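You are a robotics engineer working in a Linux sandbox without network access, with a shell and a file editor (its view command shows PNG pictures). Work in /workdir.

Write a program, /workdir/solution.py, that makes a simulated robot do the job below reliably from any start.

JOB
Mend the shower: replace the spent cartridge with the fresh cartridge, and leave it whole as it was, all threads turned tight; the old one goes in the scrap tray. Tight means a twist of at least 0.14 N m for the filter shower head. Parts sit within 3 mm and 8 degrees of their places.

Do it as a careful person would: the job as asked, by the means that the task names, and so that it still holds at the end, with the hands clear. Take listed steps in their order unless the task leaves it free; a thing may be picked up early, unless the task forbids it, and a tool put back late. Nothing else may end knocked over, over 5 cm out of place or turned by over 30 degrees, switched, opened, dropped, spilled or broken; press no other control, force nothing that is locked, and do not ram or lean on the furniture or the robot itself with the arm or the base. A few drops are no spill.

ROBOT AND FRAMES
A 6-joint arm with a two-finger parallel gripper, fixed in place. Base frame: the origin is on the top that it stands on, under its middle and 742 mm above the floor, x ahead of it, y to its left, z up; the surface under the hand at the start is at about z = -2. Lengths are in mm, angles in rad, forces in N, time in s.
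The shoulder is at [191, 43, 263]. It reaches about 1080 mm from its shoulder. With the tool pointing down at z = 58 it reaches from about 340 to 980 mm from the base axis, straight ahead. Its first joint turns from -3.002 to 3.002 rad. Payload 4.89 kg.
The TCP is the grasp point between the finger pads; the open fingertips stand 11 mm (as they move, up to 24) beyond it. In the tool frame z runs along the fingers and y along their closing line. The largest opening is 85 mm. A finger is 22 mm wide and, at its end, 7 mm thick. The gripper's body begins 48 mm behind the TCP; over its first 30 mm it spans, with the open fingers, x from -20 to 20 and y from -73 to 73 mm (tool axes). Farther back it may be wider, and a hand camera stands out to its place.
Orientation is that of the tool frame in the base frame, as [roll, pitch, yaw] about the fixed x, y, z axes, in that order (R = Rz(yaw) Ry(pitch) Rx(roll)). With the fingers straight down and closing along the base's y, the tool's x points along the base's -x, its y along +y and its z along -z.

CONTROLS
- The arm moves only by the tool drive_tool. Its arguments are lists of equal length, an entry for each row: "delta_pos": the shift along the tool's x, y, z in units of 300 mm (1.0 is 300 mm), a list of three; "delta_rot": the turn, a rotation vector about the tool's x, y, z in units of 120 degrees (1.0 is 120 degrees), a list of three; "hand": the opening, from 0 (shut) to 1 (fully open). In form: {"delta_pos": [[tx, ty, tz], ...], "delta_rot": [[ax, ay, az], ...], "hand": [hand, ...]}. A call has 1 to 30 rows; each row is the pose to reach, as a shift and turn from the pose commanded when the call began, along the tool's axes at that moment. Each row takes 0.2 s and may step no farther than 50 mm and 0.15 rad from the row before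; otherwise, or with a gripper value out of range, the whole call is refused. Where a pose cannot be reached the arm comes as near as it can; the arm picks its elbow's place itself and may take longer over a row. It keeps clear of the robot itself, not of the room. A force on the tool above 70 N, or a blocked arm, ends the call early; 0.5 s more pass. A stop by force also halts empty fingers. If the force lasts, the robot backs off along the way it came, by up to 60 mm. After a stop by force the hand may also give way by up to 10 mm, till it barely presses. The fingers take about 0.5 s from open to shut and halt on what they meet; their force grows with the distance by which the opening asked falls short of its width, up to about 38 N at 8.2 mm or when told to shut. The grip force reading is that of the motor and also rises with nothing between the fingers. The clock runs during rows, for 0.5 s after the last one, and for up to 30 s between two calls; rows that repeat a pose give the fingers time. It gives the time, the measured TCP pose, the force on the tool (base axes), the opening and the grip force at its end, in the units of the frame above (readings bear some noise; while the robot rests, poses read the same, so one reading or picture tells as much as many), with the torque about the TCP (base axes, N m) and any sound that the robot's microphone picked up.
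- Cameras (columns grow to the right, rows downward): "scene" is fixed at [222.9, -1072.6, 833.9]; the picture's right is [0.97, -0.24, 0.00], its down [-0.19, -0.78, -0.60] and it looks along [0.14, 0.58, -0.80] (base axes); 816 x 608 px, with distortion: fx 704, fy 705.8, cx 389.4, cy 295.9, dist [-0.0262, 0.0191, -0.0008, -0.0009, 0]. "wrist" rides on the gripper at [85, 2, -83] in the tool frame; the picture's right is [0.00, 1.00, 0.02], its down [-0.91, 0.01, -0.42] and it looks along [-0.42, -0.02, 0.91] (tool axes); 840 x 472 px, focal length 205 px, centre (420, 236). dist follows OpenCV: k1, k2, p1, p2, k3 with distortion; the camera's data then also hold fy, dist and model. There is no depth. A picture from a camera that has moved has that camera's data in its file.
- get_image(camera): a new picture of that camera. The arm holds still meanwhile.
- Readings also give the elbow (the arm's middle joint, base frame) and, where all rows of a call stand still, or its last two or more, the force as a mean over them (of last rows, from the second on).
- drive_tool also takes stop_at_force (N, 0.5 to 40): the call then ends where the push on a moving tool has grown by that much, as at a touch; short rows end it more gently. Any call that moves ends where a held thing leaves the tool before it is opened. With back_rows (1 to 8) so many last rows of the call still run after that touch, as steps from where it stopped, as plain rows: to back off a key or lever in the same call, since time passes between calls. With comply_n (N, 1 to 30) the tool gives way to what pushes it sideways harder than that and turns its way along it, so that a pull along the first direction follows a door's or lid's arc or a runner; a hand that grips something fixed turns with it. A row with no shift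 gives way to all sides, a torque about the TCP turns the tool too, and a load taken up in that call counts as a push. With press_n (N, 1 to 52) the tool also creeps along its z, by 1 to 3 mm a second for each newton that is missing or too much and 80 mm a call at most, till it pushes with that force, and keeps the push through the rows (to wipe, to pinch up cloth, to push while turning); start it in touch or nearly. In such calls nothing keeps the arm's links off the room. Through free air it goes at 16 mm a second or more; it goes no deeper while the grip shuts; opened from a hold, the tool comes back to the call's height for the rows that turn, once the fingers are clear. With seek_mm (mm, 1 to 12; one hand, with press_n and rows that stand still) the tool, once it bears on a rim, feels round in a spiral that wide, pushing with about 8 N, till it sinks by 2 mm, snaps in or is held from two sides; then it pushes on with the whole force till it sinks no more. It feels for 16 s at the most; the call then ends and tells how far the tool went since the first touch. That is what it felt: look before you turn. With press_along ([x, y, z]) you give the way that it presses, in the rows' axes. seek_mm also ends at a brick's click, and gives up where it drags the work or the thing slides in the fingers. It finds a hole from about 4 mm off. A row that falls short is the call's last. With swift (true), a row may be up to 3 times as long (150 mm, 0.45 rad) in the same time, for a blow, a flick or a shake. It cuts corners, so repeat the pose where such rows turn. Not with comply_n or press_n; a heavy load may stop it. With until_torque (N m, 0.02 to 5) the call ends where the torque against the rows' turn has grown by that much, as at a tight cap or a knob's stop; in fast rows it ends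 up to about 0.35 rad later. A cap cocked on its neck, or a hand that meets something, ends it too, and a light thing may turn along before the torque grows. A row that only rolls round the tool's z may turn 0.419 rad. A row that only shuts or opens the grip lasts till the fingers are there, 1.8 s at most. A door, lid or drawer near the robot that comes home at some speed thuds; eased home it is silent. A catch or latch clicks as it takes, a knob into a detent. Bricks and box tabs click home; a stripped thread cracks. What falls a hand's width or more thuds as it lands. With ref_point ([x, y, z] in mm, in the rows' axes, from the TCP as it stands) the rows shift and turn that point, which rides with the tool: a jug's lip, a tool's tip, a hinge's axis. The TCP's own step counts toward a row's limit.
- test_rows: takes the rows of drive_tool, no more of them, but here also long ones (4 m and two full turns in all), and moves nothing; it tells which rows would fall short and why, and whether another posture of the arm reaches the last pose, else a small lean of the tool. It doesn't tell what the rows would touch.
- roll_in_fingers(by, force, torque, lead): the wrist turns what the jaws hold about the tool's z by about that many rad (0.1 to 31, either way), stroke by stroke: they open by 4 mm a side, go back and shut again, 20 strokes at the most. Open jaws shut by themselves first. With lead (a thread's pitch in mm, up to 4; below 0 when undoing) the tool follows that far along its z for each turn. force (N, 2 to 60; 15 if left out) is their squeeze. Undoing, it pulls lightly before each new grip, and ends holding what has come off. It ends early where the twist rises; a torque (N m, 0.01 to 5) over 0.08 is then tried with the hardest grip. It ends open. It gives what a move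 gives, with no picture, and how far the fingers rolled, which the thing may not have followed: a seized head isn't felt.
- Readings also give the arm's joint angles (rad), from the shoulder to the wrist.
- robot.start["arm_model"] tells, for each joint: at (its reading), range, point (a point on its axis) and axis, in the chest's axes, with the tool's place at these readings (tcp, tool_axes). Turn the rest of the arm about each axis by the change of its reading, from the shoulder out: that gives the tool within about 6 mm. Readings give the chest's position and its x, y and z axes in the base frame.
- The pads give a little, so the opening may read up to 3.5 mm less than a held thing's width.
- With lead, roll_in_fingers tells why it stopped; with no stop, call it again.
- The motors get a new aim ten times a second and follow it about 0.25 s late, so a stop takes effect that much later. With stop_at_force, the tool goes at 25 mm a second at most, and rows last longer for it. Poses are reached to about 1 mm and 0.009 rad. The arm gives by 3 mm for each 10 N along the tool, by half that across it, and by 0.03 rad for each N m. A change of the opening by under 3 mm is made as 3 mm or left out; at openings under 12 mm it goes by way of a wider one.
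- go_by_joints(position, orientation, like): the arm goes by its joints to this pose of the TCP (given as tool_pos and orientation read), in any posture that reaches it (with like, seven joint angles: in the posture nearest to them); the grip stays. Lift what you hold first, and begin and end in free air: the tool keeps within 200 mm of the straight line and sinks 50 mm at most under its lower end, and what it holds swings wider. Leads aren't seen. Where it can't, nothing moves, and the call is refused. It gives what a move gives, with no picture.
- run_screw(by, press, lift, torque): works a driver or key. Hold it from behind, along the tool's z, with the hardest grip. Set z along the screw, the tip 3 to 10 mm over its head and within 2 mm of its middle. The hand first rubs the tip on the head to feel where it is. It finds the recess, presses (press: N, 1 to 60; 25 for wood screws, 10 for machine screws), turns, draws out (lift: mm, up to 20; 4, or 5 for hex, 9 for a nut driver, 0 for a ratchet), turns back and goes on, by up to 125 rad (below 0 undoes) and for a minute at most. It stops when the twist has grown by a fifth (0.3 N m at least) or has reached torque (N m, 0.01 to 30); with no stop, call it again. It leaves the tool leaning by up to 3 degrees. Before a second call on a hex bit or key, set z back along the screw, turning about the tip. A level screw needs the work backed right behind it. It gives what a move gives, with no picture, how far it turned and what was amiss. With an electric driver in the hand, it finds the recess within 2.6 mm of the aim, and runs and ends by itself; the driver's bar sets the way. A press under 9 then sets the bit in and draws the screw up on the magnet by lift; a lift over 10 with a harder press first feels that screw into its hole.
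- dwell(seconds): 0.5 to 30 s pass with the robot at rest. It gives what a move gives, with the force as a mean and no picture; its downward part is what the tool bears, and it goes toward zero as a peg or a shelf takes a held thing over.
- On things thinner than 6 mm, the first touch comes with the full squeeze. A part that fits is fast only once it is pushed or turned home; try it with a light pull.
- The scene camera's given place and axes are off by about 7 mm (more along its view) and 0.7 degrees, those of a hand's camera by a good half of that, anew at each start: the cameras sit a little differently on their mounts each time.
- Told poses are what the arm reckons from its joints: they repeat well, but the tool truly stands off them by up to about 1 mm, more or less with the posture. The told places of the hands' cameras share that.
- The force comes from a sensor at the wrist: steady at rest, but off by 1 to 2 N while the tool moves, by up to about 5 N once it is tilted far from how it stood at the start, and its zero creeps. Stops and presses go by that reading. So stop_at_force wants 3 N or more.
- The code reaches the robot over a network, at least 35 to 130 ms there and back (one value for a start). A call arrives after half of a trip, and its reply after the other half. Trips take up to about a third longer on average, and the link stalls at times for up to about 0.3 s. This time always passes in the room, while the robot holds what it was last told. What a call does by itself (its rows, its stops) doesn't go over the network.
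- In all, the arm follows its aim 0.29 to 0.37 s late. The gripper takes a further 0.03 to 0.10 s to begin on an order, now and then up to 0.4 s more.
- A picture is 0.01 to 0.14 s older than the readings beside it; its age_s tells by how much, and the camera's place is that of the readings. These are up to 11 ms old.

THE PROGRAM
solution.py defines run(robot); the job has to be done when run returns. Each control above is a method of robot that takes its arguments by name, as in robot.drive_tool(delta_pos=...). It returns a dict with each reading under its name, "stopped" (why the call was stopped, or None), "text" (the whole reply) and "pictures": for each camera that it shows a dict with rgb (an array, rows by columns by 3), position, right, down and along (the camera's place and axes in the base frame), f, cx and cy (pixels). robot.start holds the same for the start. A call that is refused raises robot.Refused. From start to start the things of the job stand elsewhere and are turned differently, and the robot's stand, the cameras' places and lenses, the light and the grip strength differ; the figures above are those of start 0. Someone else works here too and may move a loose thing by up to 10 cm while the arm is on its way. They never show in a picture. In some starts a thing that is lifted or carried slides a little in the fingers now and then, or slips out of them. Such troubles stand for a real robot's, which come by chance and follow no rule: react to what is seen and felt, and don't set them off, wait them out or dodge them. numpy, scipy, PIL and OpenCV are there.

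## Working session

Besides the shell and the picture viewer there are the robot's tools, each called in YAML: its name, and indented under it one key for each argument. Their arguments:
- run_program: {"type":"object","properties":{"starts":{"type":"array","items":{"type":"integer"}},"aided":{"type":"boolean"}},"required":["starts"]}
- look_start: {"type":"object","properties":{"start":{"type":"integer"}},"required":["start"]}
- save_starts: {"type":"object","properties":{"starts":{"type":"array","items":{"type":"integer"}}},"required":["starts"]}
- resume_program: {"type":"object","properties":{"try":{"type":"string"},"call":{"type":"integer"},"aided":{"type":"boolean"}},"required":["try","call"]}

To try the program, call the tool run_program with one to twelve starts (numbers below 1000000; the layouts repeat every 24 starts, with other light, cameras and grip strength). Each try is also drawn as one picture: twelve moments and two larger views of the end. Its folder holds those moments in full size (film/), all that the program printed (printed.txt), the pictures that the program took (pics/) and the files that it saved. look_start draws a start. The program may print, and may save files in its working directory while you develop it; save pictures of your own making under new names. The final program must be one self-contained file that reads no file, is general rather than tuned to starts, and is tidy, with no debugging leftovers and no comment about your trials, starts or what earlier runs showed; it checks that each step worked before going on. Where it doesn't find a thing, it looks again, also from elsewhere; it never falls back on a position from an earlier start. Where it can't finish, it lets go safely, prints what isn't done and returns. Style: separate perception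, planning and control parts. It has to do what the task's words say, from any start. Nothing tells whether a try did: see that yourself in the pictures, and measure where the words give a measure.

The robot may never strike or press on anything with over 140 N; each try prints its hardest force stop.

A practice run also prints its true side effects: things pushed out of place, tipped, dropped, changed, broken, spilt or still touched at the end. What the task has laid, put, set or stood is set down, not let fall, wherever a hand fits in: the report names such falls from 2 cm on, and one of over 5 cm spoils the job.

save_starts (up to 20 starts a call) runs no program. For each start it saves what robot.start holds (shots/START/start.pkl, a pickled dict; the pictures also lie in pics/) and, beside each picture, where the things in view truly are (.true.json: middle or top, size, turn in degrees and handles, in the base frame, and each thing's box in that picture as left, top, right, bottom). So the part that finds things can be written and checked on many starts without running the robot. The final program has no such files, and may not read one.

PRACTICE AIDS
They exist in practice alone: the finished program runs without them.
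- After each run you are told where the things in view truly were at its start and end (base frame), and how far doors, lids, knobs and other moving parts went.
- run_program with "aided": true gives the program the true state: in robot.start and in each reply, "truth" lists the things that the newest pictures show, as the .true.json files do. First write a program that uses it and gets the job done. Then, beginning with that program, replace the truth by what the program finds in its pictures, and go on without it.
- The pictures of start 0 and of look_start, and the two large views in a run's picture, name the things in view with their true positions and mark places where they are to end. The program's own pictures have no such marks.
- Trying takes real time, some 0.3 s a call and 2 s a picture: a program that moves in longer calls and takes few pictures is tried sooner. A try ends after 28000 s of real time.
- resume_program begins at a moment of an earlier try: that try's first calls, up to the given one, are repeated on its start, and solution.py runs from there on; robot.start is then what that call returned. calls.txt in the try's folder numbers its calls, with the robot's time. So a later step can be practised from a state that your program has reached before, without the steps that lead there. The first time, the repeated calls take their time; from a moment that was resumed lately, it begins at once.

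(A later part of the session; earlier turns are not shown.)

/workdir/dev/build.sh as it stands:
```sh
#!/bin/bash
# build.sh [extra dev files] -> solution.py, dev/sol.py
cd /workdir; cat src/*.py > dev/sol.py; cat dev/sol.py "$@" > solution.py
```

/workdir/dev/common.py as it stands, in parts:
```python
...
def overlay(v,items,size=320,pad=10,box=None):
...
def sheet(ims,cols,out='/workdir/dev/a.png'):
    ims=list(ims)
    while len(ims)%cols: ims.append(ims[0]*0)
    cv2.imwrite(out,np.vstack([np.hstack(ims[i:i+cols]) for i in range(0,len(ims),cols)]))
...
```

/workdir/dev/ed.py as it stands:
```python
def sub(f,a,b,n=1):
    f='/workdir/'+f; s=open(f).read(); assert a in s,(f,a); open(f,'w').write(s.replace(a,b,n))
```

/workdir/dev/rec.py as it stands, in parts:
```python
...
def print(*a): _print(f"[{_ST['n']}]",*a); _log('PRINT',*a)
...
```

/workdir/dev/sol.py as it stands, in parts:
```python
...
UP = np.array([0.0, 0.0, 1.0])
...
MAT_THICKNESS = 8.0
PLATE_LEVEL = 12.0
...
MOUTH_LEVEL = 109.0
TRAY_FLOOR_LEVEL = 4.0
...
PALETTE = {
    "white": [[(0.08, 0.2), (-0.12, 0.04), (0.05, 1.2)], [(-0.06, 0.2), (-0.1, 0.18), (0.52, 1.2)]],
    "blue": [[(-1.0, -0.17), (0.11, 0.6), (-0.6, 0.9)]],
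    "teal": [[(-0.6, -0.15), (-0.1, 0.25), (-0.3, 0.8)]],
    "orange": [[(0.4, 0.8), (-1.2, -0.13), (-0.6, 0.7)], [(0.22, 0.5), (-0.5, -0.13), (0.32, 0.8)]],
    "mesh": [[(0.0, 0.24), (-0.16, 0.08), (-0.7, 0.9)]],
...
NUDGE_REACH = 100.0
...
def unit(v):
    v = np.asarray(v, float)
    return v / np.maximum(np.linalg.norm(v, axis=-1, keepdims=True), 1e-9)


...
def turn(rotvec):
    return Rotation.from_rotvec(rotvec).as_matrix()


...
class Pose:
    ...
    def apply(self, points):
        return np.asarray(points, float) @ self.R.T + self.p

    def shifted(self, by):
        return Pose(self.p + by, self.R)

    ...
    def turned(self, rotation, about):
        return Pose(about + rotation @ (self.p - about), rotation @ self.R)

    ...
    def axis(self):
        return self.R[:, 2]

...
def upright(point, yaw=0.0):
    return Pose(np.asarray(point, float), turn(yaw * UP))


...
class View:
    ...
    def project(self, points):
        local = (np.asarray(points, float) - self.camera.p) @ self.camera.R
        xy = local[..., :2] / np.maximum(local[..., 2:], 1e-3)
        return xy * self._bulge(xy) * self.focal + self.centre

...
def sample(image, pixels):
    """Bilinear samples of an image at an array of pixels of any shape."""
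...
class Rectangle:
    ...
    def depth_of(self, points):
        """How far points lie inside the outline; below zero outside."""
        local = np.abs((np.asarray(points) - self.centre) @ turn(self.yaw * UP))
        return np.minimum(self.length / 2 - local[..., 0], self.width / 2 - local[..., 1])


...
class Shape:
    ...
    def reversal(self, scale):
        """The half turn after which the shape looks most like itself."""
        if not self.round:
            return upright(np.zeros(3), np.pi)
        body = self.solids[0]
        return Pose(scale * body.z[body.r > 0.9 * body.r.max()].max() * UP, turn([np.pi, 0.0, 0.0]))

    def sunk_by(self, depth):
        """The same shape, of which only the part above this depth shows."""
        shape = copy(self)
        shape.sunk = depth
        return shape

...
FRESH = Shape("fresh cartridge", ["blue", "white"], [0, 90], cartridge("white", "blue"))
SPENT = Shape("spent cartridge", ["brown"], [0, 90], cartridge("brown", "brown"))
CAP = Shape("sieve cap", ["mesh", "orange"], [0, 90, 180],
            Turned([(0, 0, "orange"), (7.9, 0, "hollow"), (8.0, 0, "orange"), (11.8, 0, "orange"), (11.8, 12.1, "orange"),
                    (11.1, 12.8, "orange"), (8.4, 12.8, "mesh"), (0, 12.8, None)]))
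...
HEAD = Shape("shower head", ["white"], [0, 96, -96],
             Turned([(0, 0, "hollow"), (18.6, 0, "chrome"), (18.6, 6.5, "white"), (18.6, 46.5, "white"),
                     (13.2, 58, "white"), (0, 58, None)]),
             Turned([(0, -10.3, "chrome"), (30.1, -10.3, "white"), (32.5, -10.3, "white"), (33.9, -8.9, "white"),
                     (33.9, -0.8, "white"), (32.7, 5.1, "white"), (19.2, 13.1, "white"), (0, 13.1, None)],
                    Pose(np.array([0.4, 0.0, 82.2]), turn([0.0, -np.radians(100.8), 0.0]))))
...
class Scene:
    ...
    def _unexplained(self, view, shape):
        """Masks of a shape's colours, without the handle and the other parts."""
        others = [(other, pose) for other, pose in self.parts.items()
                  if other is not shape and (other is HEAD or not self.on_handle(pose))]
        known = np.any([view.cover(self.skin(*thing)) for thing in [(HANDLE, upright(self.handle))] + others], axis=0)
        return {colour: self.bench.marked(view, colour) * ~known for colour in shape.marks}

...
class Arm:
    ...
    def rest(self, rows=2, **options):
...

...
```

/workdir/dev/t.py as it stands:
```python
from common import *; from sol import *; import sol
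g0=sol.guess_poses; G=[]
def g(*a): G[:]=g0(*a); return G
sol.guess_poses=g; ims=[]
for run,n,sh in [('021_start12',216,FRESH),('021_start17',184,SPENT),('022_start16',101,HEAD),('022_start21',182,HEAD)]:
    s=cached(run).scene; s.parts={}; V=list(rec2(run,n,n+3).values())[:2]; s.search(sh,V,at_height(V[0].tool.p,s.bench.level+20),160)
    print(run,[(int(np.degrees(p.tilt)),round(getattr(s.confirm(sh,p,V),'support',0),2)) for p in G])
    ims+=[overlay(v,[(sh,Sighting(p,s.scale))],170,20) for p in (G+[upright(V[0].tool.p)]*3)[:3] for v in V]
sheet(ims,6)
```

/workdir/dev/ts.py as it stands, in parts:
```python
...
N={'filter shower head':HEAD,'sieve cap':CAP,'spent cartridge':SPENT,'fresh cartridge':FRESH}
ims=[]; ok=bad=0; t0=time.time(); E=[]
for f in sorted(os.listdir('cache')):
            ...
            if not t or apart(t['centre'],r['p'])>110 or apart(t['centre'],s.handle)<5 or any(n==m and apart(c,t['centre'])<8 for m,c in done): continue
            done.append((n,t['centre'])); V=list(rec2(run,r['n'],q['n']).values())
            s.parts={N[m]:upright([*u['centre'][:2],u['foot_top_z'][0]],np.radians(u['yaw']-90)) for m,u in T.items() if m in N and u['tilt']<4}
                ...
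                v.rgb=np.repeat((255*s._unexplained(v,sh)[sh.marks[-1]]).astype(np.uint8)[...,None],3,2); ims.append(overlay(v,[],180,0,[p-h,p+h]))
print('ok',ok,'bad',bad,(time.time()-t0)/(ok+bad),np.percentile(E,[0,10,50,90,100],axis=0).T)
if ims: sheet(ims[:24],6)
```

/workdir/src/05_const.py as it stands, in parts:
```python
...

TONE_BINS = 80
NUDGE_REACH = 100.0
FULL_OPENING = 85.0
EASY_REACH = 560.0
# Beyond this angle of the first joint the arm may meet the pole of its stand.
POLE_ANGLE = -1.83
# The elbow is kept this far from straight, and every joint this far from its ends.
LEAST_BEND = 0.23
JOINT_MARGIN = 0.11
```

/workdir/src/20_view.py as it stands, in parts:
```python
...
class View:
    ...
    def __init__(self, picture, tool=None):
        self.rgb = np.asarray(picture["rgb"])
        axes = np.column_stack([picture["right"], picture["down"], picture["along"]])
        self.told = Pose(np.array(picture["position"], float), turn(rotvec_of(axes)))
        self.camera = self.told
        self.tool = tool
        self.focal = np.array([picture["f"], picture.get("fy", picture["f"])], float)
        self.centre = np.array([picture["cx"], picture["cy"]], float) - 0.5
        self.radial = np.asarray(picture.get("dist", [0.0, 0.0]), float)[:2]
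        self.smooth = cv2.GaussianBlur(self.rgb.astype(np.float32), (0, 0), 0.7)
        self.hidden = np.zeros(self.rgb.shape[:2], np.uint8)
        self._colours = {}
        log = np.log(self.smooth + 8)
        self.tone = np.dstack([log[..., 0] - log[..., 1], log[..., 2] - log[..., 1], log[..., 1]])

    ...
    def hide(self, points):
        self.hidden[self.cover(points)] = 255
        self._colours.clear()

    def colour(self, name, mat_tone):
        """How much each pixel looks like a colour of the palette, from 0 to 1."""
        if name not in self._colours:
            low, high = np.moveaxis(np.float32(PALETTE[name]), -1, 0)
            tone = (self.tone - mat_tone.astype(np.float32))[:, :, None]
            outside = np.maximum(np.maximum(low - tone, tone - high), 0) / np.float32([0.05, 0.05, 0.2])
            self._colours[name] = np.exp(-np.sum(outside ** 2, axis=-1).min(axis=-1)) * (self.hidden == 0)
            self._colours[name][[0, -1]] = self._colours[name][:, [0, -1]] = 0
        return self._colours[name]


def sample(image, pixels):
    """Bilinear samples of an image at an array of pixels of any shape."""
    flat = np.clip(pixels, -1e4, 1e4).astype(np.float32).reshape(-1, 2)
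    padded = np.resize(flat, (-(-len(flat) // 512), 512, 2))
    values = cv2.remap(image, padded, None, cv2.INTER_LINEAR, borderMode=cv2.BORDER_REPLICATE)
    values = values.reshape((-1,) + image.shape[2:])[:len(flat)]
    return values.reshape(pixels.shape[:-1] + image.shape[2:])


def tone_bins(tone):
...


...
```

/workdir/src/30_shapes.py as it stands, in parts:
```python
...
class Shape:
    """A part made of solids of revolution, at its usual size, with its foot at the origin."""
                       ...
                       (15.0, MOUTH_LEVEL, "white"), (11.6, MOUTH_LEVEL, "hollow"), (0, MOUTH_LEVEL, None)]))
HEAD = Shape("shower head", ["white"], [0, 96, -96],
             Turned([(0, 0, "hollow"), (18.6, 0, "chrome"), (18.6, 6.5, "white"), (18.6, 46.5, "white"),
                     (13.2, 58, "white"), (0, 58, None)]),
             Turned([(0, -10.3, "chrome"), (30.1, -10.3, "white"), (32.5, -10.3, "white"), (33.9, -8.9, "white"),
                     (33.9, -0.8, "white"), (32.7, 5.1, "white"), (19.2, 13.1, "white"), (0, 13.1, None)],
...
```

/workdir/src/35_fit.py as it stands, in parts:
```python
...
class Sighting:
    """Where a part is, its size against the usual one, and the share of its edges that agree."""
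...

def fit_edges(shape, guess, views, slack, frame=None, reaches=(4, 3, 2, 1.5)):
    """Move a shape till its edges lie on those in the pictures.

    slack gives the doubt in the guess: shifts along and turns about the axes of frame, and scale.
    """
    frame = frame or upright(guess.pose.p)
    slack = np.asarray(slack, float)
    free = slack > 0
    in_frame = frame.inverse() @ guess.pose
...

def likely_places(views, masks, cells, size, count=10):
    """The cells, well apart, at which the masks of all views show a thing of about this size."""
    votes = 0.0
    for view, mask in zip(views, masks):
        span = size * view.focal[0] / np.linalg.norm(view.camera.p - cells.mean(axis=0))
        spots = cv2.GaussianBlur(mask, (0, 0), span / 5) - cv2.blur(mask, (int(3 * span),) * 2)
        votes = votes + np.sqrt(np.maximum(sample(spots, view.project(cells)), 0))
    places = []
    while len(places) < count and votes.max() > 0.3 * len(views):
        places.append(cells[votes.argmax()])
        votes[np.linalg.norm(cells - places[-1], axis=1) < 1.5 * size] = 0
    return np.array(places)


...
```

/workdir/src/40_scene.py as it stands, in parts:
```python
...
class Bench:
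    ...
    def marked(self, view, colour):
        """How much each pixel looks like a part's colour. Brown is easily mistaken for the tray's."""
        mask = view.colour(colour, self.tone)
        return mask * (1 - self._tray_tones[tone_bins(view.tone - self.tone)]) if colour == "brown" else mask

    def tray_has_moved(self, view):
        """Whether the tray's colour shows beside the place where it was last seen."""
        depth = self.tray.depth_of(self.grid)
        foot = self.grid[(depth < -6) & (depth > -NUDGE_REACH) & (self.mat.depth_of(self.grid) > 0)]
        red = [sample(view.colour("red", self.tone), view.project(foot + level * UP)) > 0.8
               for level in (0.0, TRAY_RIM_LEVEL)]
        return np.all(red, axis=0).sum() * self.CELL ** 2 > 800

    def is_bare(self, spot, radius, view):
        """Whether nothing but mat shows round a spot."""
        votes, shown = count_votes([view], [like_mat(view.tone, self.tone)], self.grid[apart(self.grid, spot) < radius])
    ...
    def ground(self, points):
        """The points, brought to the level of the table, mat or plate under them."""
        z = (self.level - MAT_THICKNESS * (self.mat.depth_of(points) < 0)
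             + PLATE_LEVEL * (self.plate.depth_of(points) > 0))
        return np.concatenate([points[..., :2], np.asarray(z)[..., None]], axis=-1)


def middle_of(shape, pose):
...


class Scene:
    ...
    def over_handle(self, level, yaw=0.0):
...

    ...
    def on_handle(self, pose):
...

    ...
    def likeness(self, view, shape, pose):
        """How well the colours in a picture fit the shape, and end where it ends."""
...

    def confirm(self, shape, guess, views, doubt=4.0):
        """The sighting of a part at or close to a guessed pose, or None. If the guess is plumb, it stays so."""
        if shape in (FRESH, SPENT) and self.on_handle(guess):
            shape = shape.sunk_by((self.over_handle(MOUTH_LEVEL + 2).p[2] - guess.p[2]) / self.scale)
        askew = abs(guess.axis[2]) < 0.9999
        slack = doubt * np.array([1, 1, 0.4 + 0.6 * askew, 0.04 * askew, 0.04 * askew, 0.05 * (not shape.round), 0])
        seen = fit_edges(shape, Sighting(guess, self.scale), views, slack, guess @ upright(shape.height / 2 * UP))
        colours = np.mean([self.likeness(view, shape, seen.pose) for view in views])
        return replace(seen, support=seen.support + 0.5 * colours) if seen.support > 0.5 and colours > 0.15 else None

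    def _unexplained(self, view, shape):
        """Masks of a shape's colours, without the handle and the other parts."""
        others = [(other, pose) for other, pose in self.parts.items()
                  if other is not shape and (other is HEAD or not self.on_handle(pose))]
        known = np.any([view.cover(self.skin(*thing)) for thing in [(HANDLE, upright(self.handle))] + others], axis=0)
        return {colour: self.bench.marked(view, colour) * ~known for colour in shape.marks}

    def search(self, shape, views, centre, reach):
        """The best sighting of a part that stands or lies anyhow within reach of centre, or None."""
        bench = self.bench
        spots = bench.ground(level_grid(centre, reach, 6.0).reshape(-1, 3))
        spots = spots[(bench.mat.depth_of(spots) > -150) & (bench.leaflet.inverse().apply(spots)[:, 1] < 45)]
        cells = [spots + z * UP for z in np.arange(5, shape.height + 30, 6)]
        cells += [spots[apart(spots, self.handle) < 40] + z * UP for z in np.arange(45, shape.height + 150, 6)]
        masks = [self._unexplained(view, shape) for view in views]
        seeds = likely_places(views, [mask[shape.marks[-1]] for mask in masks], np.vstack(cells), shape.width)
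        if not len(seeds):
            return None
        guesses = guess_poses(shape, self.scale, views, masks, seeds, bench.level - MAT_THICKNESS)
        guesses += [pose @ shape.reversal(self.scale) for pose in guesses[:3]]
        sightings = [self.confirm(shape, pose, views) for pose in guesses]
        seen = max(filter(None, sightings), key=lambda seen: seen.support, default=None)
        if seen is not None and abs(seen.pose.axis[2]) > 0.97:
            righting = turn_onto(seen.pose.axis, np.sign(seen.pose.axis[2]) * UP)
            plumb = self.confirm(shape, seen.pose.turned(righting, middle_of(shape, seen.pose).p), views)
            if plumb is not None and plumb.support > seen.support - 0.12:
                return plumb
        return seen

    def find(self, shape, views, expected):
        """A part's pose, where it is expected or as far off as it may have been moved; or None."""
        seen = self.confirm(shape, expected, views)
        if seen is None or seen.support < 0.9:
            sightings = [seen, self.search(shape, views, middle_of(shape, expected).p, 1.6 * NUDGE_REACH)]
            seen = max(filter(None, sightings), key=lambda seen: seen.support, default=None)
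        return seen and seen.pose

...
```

View /workdir/dev/a.png

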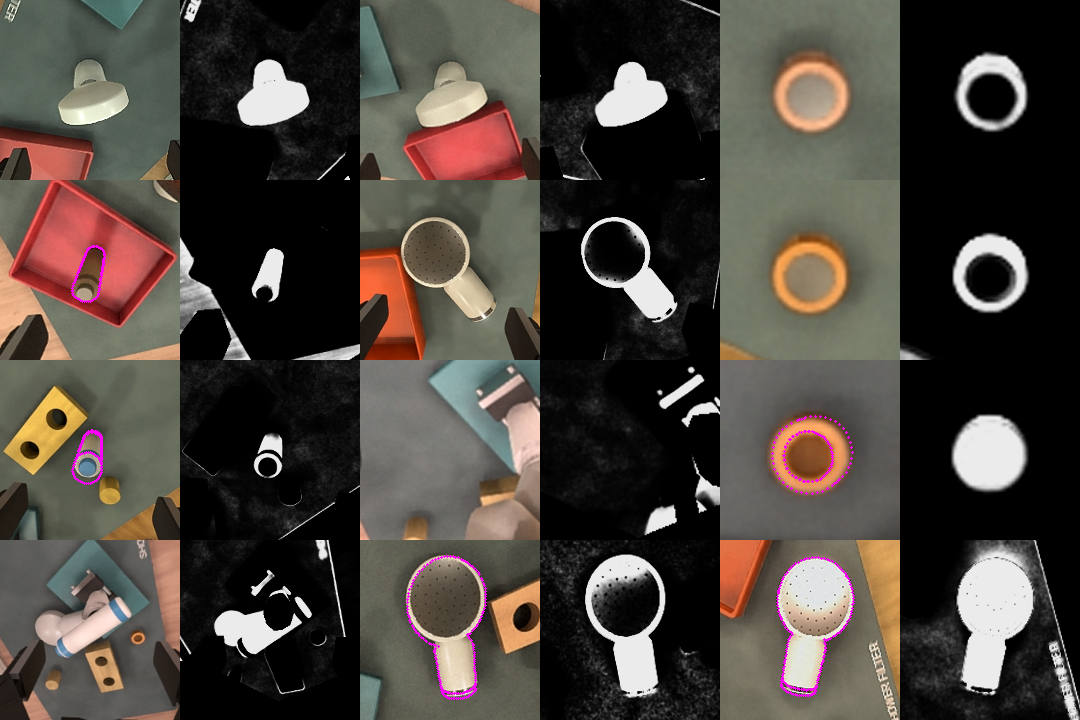

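```bash
cd /workdir && python - <<'E'
s=open('src/35_fit.py').read()
i=s.index('def likely_places')
s=s[:i].rstrip('\n')+'''


def likely_places(views, masks, cells, size, count=12):
    """The cells, well apart, at which the masks of all views show a thing of about this size."""
    votes = 0.0
    for view, mask in zip(views, masks):
        span = size * view.focal[0] / (view.camera.p[2] - np.median(cells[:, 2]))
        window = np.ones((int(1.6 * span),) * 2, np.uint8)
        spots = cv2.morphologyEx(cv2.GaussianBlur(mask, (0, 0), span / 5), cv2.MORPH_TOPHAT, window)
        votes = votes + np.sqrt(np.clip(sample(spots, view.project(cells)), 0, None))
    places = []
    while len(places) < count and votes.max() > 0.3 * len(views):
        places.append(cells[votes.argmax()])
        votes[np.linalg.norm(cells - places[-1], axis=1) < size + 10] = 0
    return np.array(places)


def guess_poses(shape, scale, views, masks, seeds, ground, plumb, count=6):
    """Poses in which a shape covers its colours and is not surrounded by them, by a random search round seeds.

    A place holds x and y of the shape's middle and the gap between the shape and the ground.
    """
    rng = np.random.default_rng(0)
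    chosen = np.r_[0, rng.permutation(len(shape.skin))[:160]]
    middle = scale * shape.height / 2 * UP
    skin, normals, colours = scale * shape.skin[chosen] - middle, shape.normals[chosen], shape.colours[chosen]

    def middles(places, rotations):
        lowest = np.einsum("nij,nj->ni", rotations, skin[np.argmin(rotations[:, 2] @ skin.T, axis=1)])
        return places + (ground(places + lowest) - lowest) * UP

    def agreement(places, rotations):
        total, places = -0.004 * np.minimum(places[:, 2], 20), middles(places, rotations)
        on, off = (places[:, None] + (skin + gap * normals) @ rotations.transpose(0, 2, 1) for gap in (0.0, 4.0))
        for view, marked in zip(views, masks):
            facing = np.einsum("ni,nij->nj", unit(view.camera.p - places), rotations) @ normals.T
            front, rim = (facing > 0.1) * np.isin(colours, shape.marks), np.exp(-(facing / 0.3) ** 2)
            pixels = view.project(on)
            inside = sum(sample(mask, pixels) * (colours == colour) for colour, mask in marked.items())
            outside = sample(marked[shape.marks[-1]], view.project(off))
            total += (np.sum(inside * front, axis=1) / (front.sum(axis=1) + 1)
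                      - np.sum(outside * rim, axis=1) / (rim.sum(axis=1) + 1)) / len(views)
        return total

    def fittest(places, rotations, groups, kept):
        scores = agreement(places, rotations).reshape(groups, -1)
        best = (np.argsort(-scores)[:, :kept] + scores.shape[1] * np.arange(groups)[:, None]).ravel()
        best = best[np.argsort(-scores.ravel()[best])]
        return places[best], rotations[best]

    breadth = 40 if plumb else 200
    places = np.repeat(seeds, 4 * breadth, axis=0)
    angles = rng.uniform(0, 2 * np.pi, (len(places), 3)) * [1, 0.5 * (not plumb), 1]
    rotations = Rotation.from_euler("zyz", angles).as_matrix()
    places = (places - np.einsum("nij,nj->ni", rotations, 0.8 * rng.choice(skin, len(places)))) * [1, 1, 0]
    places, rotations = fittest(places, rotations, len(seeds), breadth // 8)
    freedom = np.array([8, 8, 0, 0, 0, 0.8] if plumb else [8, 8, 5, 0.4, 0.4, 0.8])
    for spread, kept in zip(np.geomspace(1.0, 0.12, 18), np.geomspace(breadth, breadth // 8, 18).astype(int)):
        places, rotations = (np.repeat(values[:kept], 24, axis=0) for values in (places, rotations))
        jolts = rng.normal(0, spread * freedom, (len(places), 6)) * (np.arange(len(places))[:, None] % 24 / 23)
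        places = np.maximum(places + jolts[:, :3], [-np.inf, -np.inf, 0.0])
        places, rotations = fittest(places, rotations @ turn(jolts[:, 3:]), len(places) // 24, 1)
    probes = np.array([0 * middle, 2 * middle, middle + [30.0 * (not shape.round), 0.0, 0.0]])
    poses = []
    for place, rotation in zip(middles(places, rotations), rotations):
        pose = Pose(place, rotation) @ upright(-middle)
        if all(np.abs(pose.apply(probes) - other.apply(probes)).max() > 5 for other in poses):
            poses.append(pose)
    return poses[:count]


'''
open('src/35_fit.py','w').write(s)
s=open('src/40_scene.py').read()
a=s.index('        if not len(seeds):'); b=s.index('    def find(self')
s=s[:a]+'''        if not len(seeds):
            return None

        def sight(plumb):
            guesses = guess_poses(shape, self.scale, views, masks, seeds, bench.ground, plumb)
            if shape in (CAP, HEAD) or not plumb:
                guesses += [pose @ shape.reversal(self.scale) for pose in guesses[:3]]
            rough = [self._fit(shape, pose, views, 4.0, (7, 5, 4)).pose for pose in guesses if not plumb]
            return best_of(self.confirm(shape, pose, views) for pose in guesses + rough)

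        standing = sight(plumb=True)
        if standing is not None and standing.support > 1.15:
            return standing
        lying = sight(plumb=False)
        return best_of([standing, lying and replace(lying, support=lying.support - 0.1)])

'''+s[b:]
s=s.replace('''            sightings = [seen, self.search(shape, views, middle_of(shape, expected).p, 1.6 * NUDGE_REACH)]
            seen = max(filter(None, sightings), key=lambda seen: seen.support, default=None)
''','''            seen = best_of([seen, self.search(shape, views, middle_of(shape, expected).p, 1.6 * NUDGE_REACH)])
''')
a=s.index('    def confirm('); b=s.index('        colours = np.mean([self.likeness')
s=s[:a]+'''    def _fit(self, shape, guess, views, doubt, reaches):
        """Fit a part at rest. If the guess is plumb, it stays so."""
        askew = abs(guess.axis[2]) < 0.9999
        slack = doubt * np.array([1, 1, 0.4 + 0.6 * askew, 0.04 * askew, 0.04 * askew, 0.05 * (not shape.round), 0])
        frame = guess @ upright(shape.height / 2 * UP)
        return fit_edges(shape, Sighting(guess, self.scale), views, slack, frame, reaches)

    def confirm(self, shape, guess, views, doubt=4.0):
        """The sighting of a part at or close to a guessed pose, or None."""
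        if shape in (FRESH, SPENT) and self.on_handle(guess):
            shape = shape.sunk_by((self.over_handle(MOUTH_LEVEL + 2).p[2] - guess.p[2]) / self.scale)
        seen = self._fit(shape, guess, views, doubt, (4, 3, 2, 1.5))
'''+s[b:]
s=s.replace('''        z = (self.level - MAT_THICKNESS * (self.mat.depth_of(points) < 0)
             + PLATE_LEVEL * (self.plate.depth_of(points) > 0))''','''        z = (self.level - MAT_THICKNESS * (self.mat.depth_of(points) < 0)
             + PLATE_LEVEL * (self.plate.depth_of(points) > 0) + TRAY_FLOOR_LEVEL * (self.tray.depth_of(points) > 0))''')
open('src/40_scene.py','w').write(s)
s=open('src/35_fit.py').read()
s=s.replace('''def fit_edges(''','''def best_of(sightings):
    return max(filter(None, sightings), key=lambda seen: seen.support, default=None)


def fit_edges(''')
open('src/35_fit.py','w').write(s)
E
dev/build.sh && cd dev && timeout 550 python ts.py 021 022
```

```text
021_start12 185 sieve cap tilt 0 [12.56 99.01 17.96] 130 sup 0.79
021_start17 137 shower head tilt 0 None
021_start18 162 sieve cap tilt 0 None
022_start14 128 shower head tilt 108 [179.46 -94.9    8.17] 144 sup 0.77
022_start14 141 fresh cartridge tilt 0 [-0.7   0.33 -0.15] 2 sup 0.97
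022_start14 149 sieve cap tilt 180 [ 1.27 -0.1   1.08] 163 sup 1.14
022_start14 314 fresh cartridge tilt 90 None
022_start21 177 shower head tilt 125 None
022_start23 139 shower head tilt 84 [-0.93 -2.34  4.88] 77 sup 1.05
022_start35 151 spent cartridge tilt 31 [-1.8  -2.17 -4.71] 149 sup 1.14
ok 34 bad 10 3.416014389558272 [[0.21 0.33 0.89 1.44 2.91]
 [1.04 1.15 1.26 1.36 1.45]]
```

View /workdir/dev/a.png

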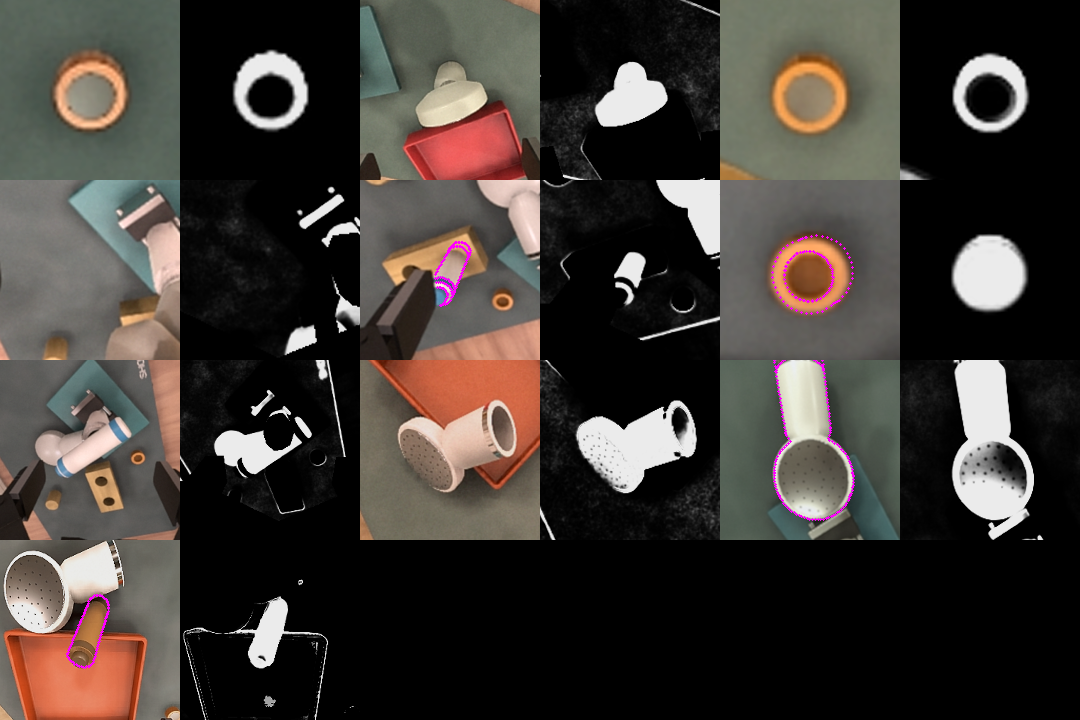

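```bash
cd /workdir/dev && python - <<'E'
s=open('ts.py').read()
s=s.replace("ims=[]; ok","""import sol
LOG=[]
def spy(n):
    f=getattr(sol,n)
    def w(*a,**k): r=f(*a,**k); LOG.append(r); return r
    setattr(sol,n,w)
spy('likely_places'); spy('guess_poses'); ONLY=os.environ.get('ONLY','').split()
ims=[]; ok""")
s=s.replace("done.append((n,t['centre'])); V=","done.append((n,t['centre'])); LOG.clear()\n            if ONLY and str(r['n']) not in ONLY: continue\n            V=")
s=s.replace("                v=V[0];","""                if ONLY:
                    print('   seeds',np.linalg.norm(LOG[0]-t['centre'],axis=1).round())
                    for G in LOG[1:]: print('   ',[(round(np.linalg.norm(g.apply(s.scale*sh.height/2*UP)-t['centre'])),round(np.degrees(g.tilt)),round(getattr(s.confirm(sh,g,V),'support',0),2)) for g in G])
                v=V[-1];""")
open('ts.py','w').write(s)
E
ONLY="185 137 162 177 139 149" timeout 550 python ts.py 021 022 | sed 's/np.float[0-9]*//g'
```

```text
021_start12 185 sieve cap tilt 0 [12.56 99.01 17.96] 130 sup 0.79
   seeds [100. 106. 120.  83. 150. 116. 155.  87. 192. 167. 134. 149.]
    [(130, 0, 0), (174, 0, 0), (130, 180, 0), (174, 180, 0)]
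    [(102, 105, 0), (103, 163, (0.78)), (103, 121, 0), (165, 51, (0.74)), (160, 54, 0), (105, 115, (0.85)), (102, 75, (0.7)), (103, 17, (0.79)), (103, 59, 0)]
021_start17 137 shower head tilt 0 None
   seeds [ 19.  33.  64. 153.  81. 132. 195. 127. 153. 160. 153. 159.]
    [(155, 0, 0), (155, 0, 0)]
    [(43, 74, 0), (45, 76, 0), (41, 71, 0), (43, 74, 0), (45, 76, 0), (45, 81, 0), (43, 74, 0), (45, 76, 0), (41, 71, 0)]
021_start18 162 sieve cap tilt 0 None
   seeds [103.  78.  84.  66.  54.  67. 120. 131.  92. 145.  66. 161.]
    [(94, 0, 0), (127, 0, 0), (57, 0, 0), (94, 180, 0), (127, 180, 0), (57, 180, 0)]
    [(76, 129, 0), (74, 129, 0), (156, 139, 0), (79, 128, 0), (155, 145, 0), (72, 126, 0), (76, 51, 0), (74, 51, 0), (156, 41, 0)]
022_start14 149 sieve cap tilt 180 [ 1.27 -0.1   1.08] 163 sup 1.14
   seeds [  4.  94. 119.  80. 109.  37. 124. 144.  85. 176. 126. 141.]
    [(154, 0, 0), (154, 180, 0)]
    [(4, 166, (1.21)), (4, 14, (0.84))]
022_start21 177 shower head tilt 125 None
   seeds [ 15.  37.  62.  40. 149. 125. 123. 137. 185. 142. 166. 228.]
    [(40, 0, 0), (38, 0, 0), (40, 0, 0), (38, 0, 0)]
    [(7, 120, 0), (179, 88, 0), (11, 126, 0), (19, 105, 0), (19, 103, 0), (6, 114, 0), (7, 120, 0), (179, 88, 0), (11, 126, 0)]
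022_start23 139 shower head tilt 84 [-0.93 -2.34  4.88] 77 sup 1.05
   seeds [ 25.  63.  37.  70.  57. 142. 194. 172. 128. 178. 226. 108.]
    [(63, 0, 0), (63, 0, 0)]
    [(15, 68, 0), (61, 96, 0), (14, 101, 0), (60, 99, 0), (9, 77, (0.91)), (32, 86, 0), (15, 68, (1.08)), (61, 96, 0), (14, 101, 0)]
ok 2 bad 6 4.3003431260585785 [[0.85 0.87 0.96 1.04 1.07]
 [1.32 1.32 1.33 1.33 1.33]]
```

```bash
cd /workdir && python - <<'E'
s=open('src/35_fit.py').read()
s=s.replace("def likely_places(views, masks, cells, size, count=12):","def likely_places(views, masks, cells, size, count=60):")
s=s.replace("seeds, ground, plumb, count=6):","seeds, ground, plumb, count=10):")
a=s.index('    def fittest('); b=s.index('    probes = np.array')
s=s[:a]+'''    def fittest(places, rotations, brood, kept):
        """The best of each brood of poses, in order of merit."""
        scores = agreement(places, rotations).reshape(-1, brood)
        best = (np.argsort(-scores)[:, :kept] + brood * np.arange(len(scores))[:, None]).ravel()
        best = best[np.argsort(-scores.ravel()[best])]
        rivals = np.tril(cdist(places[best], places[best]) < shape.height / 2 + 10, -1).sum(axis=1)
        best = best[np.argsort(0.1 * np.log1p(rivals) - scores.ravel()[best])]
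        return places[best], rotations[best]

    breadth = 60 if plumb else 200
    places = np.repeat(seeds, 3 * breadth, axis=0)
    angles = rng.uniform(0, 2 * np.pi, (len(places), 3))
    if plumb:
        angles[:, 1] = rng.choice(shape.rests[np.abs(np.sin(shape.rests)) < 0.1], len(places))
    rotations = Rotation.from_euler("zyz", angles).as_matrix()
    places = (places - np.einsum("nij,nj->ni", rotations, 0.8 * rng.choice(skin, len(places)))) * [1, 1, 0]
    places, rotations = fittest(places, rotations, 3 * breadth, breadth // 8)
    freedom = np.array([8, 8, 0, 0, 0, 0.8] if plumb else [8, 8, 5, 0.4, 0.4, 0.8])
    for spread, kept in zip(np.geomspace(1.0, 0.12, 18), np.geomspace(breadth, breadth // 4, 18).astype(int)):
        places, rotations = (np.repeat(values[:kept], 24, axis=0) for values in (places, rotations))
        jolts = rng.normal(0, spread * freedom, (len(places), 6)) * (np.arange(len(places))[:, None] % 24 / 23)
        places = np.maximum(places + jolts[:, :3], [-np.inf, -np.inf, 0.0])
        places, rotations = fittest(places, rotations @ turn(jolts[:, 3:]), 24, 1)
'''+s[b:]
open('src/35_fit.py','w').write(s)
s=open('src/40_scene.py').read()
a=s.index('    def _fit('); b=s.index('    def _unexplained')
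s=s[:a]+'''    def _measure(self, shape, guess, views, doubt=4.0, reaches=(4, 3, 2, 1.5)):
        """Fit a part at rest, and rate it by its edges and its colours. If the guess is plumb, it stays so."""
        if shape in (FRESH, SPENT) and self.on_handle(guess):
            shape = shape.sunk_by((self.over_handle(MOUTH_LEVEL + 2).p[2] - guess.p[2]) / self.scale)
        askew = abs(guess.axis[2]) < 0.9999
        slack = doubt * np.array([1, 1, 0.4 + 0.6 * askew, 0.04 * askew, 0.04 * askew, 0.05 * (not shape.round), 0])
        frame = guess @ upright(shape.height / 2 * UP)
        seen = fit_edges(shape, Sighting(guess, self.scale), views, slack, frame, reaches)
        colours = np.mean([self.likeness(view, shape, seen.pose) for view in views])
        return replace(seen, support=(seen.support + 0.5 * colours) * (colours > 0.15))

    def confirm(self, shape, guess, views, doubt=4.0):
        """The sighting of a part at or close to a guessed pose, or None."""
        seen = self._measure(shape, guess, views, doubt)
        return seen if seen.support > FAIR_SUPPORT else None

'''+s[b:]
a=s.index('        def sight(plumb):'); b=s.index('    def find(self')
s=s[:a].rstrip('\n')+'''
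        guesses = guess_poses(shape, self.scale, views, masks, seeds, bench.ground, plumb=True)
        standing = best_of(self._measure(shape, pose, views) for pose in guesses)
        if standing.support > SURE_SUPPORT:
            return standing
        guesses = guess_poses(shape, self.scale, views, masks, seeds, bench.ground, plumb=False)
        lying = self._polish(shape, guesses + [pose @ shape.reversal(self.scale) for pose in guesses[:3]], views)
        seen = standing if standing.support > lying.support - 0.15 else lying
        return seen if seen.support > GOOD_SUPPORT else None

    def _polish(self, shape, guesses, views):
        """The best fit from the guesses, and from random jolts to the best so far."""
        reaches = (6, 4, 3, 2, 1.5)
        best = best_of(self._measure(shape, pose, views, reaches=reaches) for pose in guesses)
        for jolt in np.random.default_rng(0).normal(0, [3, 3, 4, 0.12, 0.12, 0.12], (30, 6)):
            pose = best.pose.turned(turn(jolt[3:]), middle_of(shape, best.pose).p).shifted(jolt[:3])
            best = best_of([best, self._measure(shape, pose, views, reaches=reaches)])
        return best

'''+s[b:]
s=s.replace("seen.support < 0.9:","seen.support < GOOD_SUPPORT:")
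open('src/40_scene.py','w').write(s)
s=open('src/05_const.py').read()
s=s.replace("TONE_BINS = 80\n","""TONE_BINS = 80

# How well a part's edges and colours have to fit: where it is expected, elsewhere, and to end a search.
FAIR_SUPPORT = 0.7
GOOD_SUPPORT = 0.9
SURE_SUPPORT = 1.15

""")
open('src/05_const.py','w').write(s)
E
dev/build.sh && cd dev && (timeout 550 python ts.py 021 022 | sed 's/np.float[0-9]*//g'); grep -h "find " ../runs/02[01]*/trace.txt | grep -o "find [a-z]* [a-z]*\|sup [0-9.]*" | paste - - | sort | awk '{k=$2; a[k]=a[k]" "$5} END{for(k in a) print k,a[k]}'
```

```text
021_start17 137 shower head tilt 0 None
022_start14 128 shower head tilt 108 None
022_start14 141 fresh cartridge tilt 0 [-0.68  0.32 -0.16] 2 sup 1.07
022_start14 314 fresh cartridge tilt 90 None
022_start21 182 shower head tilt 122 None
022_start23 139 shower head tilt 84 None
022_start35 151 spent cartridge tilt 31 [-1.86 -2.25 -4.89] 149 sup 1.25
ok 37 bad 7 7.43796706199646 [[0.2  0.42 0.96 1.54 2.78]
 [1.08 1.22 1.32 1.38 1.45]]
sieve  1.02 1.03 1.22 1.29 1.33 1.33 1.34 1.34 1.34 1.35 1.35 1.36 1.37 1.37 1.42 1.43
spent  1.05 1.07 1.30 1.32 1.37 1.38
shower  shower shower shower shower 0.89 1.15 1.27 1.28 1.29 1.29 1.30 1.30 1.31 1.31 1.32
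fresh  1.22 1.22 1.23 1.25 1.30 1.34
```

```bash
cd /workdir/dev && python - <<'E'
s=open('ts.py').read()
a=s.index("                v=V[-1];"); b=s.index("print('ok'")
s=s[:a]+'''                for v in (V if ONLY else V[:1]):
                    p=v.project(np.array(t['centre'])); h=(30 if sh is CAP else 95)*v.focal[0]/np.linalg.norm(v.camera.p-t['centre']); ims.append(overlay(v,[(sh,seen)] if seen else [(sh,Sighting(min(LOG[-1],key=lambda g:np.linalg.norm(g.apply(58*UP)-t['centre'])),s.scale))],200,0,[p-h,p+h]))
                    v.rgb=np.repeat((255*s._unexplained(v,sh)[sh.marks[-1]]).astype(np.uint8)[...,None],3,2); ims.append(overlay(v,[],200,0,[p-h,p+h]))
'''+s[b:].replace('sheet(ims[:24],6)','sheet(ims[:16],4)')
open('ts.py','w').write(s)
E
ONLY="137 182 139" timeout 550 python ts.py 021 022 | sed 's/np.float[0-9]*//g' | cut -c1-220
```

```text
021_start17 137 shower head tilt 0 None
   seeds [ 19.  33.  64. 153.  81. 132. 195. 127. 153. 160. 153. 159.  40. 152. 124.  64. 116. 180. 172. 119. 224. 189.  82. 179.  57. 108. 121. 156. 130. 135.  52. 146. 192. 141. 215. 140. 175. 159. 108.
 120. 174.  99. 140. 186. 171. 199. 205. 138. 200. 203. 191. 160. 115.  76. 165. 154. 125. 108. 121. 126.]
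    [(155, 0, 0), (1, 0, 0), (152, 0, 0), (155, 0, 0), (126, 0, 0), (193, 0, 0), (154, 0, 0), (35, 0, 0)]
    [(45, 75, 0), (136, 97, 0), (45, 76, 0), (21, 139, 0), (213, 86, 0), (30, 111, 0), (140, 93, 0), (49, 87, 0), (145, 96, 0), (167, 105, 0)]
022_start21 182 shower head tilt 122 None
   seeds [  3.  46.  52. 155.  48.  94. 182. 167. 140. 127. 160. 159. 103. 163. 182. 175. 130.  98. 158. 135. 137.  54.  45. 158. 191. 146.  81. 135.  60. 105. 134. 126. 165. 117. 174. 175. 169.  80. 152.
  80. 177. 185.  49. 194. 183. 153.  52.  76. 108. 179. 155. 155.  94. 154. 162.  89. 125.  51. 113. 177.]
    [(31, 0, 0), (167, 0, 0), (199, 0, 0), (59, 0, 0), (185, 0, 0), (33, 0, 0)]
    [(28, 109, 0), (122, 123, 0), (23, 71, 0), (130, 131, 0), (153, 123, 0), (137, 77, 0), (200, 43, 0), (146, 50, 0), (22, 62, 0), (23, 73, 0)]
022_start23 139 shower head tilt 84 None
   seeds [ 25.  63.  37.  70.  57. 142. 194. 172. 128. 178. 226. 108. 163. 153.  40. 137. 176. 165. 163.  37. 119. 151. 144. 194. 149. 164. 217.  73. 177. 134.  72. 149. 140. 143. 143. 163. 202. 130. 139.
 106. 180. 101. 195. 227. 143. 129. 122. 136. 254. 187. 135. 241. 211. 263. 171. 115. 101. 134. 172. 137.]
    [(63, 0, 0), (260, 0, 0), (51, 0, 0), (60, 0, 0), (252, 0, 0), (67, 0, 0)]
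    [(65, 92, (0.78)), (62, 95, 0), (30, 83, 0), (13, 101, (0.72)), (69, 89, (0.74)), (142, 100, 0), (181, 149, 0), (266, 59, 0), (67, 94, (0.75)), (30, 81, 0)]
ok 2 bad 3 10.463686418533324 [[0.26 0.32 0.56 0.8  0.85]
 [1.3  1.31 1.32 1.33 1.34]]
```

View /workdir/dev/a.png

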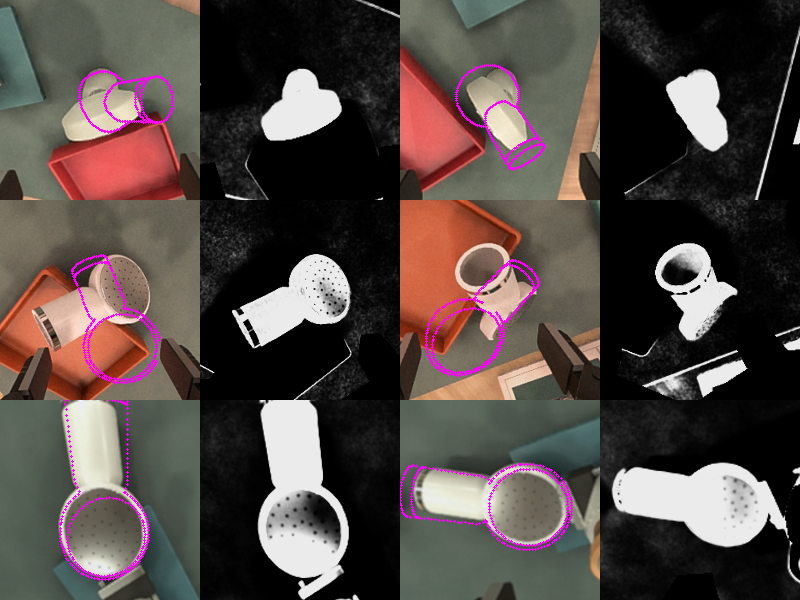

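```bash
cd /workdir && PYTHONPATH=dev python - <<'E'
from ed import sub
import inspect; print(inspect.getsource(sub))
sub('src/30_shapes.py','HEAD = Shape("shower head", ["white"],','HEAD = Shape("shower head", ["face", "white"],')
sub('src/30_shapes.py','(0, -10.3, "chrome")','(0, -10.3, "face")')
sub('src/40_scene.py','''        """How much each pixel looks like a part's colour. Brown is easily mistaken for the tray's."""
        mask = view.colour(colour, self.tone)
        return mask * (1 - self._tray_tones[tone_bins(view.tone - self.tone)]) if colour == "brown" else mask
''','''        """How much each pixel looks like a part's colour.

        The head's shiny face is known by the white round it, and brown has to differ from the tray's tones.
        """
        if colour not in view.marks:
            mask = view.colour("white" if colour == "face" else colour, self.tone)
            if colour == "face":
                _, gaps, stats, _ = cv2.connectedComponentsWithStats((mask < 0.5).astype(np.uint8), connectivity=4)
                mask = np.maximum(mask, stats[gaps, cv2.CC_STAT_AREA] < 8000)
            if colour == "brown":
                mask = mask * (1 - self._tray_tones[tone_bins(view.tone - self.tone)])
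            view.marks[colour] = mask
        return view.marks[colour]
''')
s=open('src/20_view.py').read()
s=s.replace("self._colours = {}","self.marks = {}").replace("self._colours.clear()","self.marks.clear()")
a=s.index("        if name not in self._colours:"); b=s.index("def sample(")
s=s[:a]+'''        low, high = np.moveaxis(np.float32(PALETTE[name]), -1, 0)
        tone = (self.tone - mat_tone.astype(np.float32))[:, :, None]
        outside = np.maximum(np.maximum(low - tone, tone - high), 0) / np.float32([0.05, 0.05, 0.2])
        mask = np.exp(-np.sum(outside ** 2, axis=-1).min(axis=-1)) * (self.hidden == 0)
        mask[[0, -1]] = mask[:, [0, -1]] = 0
        return mask


'''+s[b:]
open('src/20_view.py','w').write(s)
sub('src/35_fit.py','    return poses[:count]\n','    return poses[:count] + [pose @ shape.reversal(scale) for pose in poses[:3] if not (plumb and shape.round)]\n')
sub('src/40_scene.py','''        guesses = guess_poses(shape, self.scale, views, masks, seeds, bench.ground, plumb=False)
        lying = self._polish(shape, guesses + [pose @ shape.reversal(self.scale) for pose in guesses[:3]], views)
''','''        lying = self._polish(shape, guess_poses(shape, self.scale, views, masks, seeds, bench.ground, plumb=False), views)
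''')
E
dev/build.sh && cd dev && (timeout 550 python ts.py 021 022 | sed 's/np.float[0-9]*//g')
```

```text
def sub(f,a,b,n=1):
    f='/workdir/'+f; s=open(f).read(); assert a in s,(f,a); open(f,'w').write(s.replace(a,b,n))

022_start14 128 shower head tilt 108 None
022_start14 141 fresh cartridge tilt 0 [-0.68  0.32 -0.16] 2 sup 1.07
022_start14 314 fresh cartridge tilt 90 None
022_start21 177 shower head tilt 125 [ 0.04 -1.31  3.38] 123 sup 0.96
022_start35 151 spent cartridge tilt 31 [-1.86 -2.25 -4.89] 149 sup 1.25
ok 39 bad 5 7.167482647028836 [[0.18 0.37 0.91 1.49 2.76]
 [1.02 1.18 1.32 1.38 1.45]]
```

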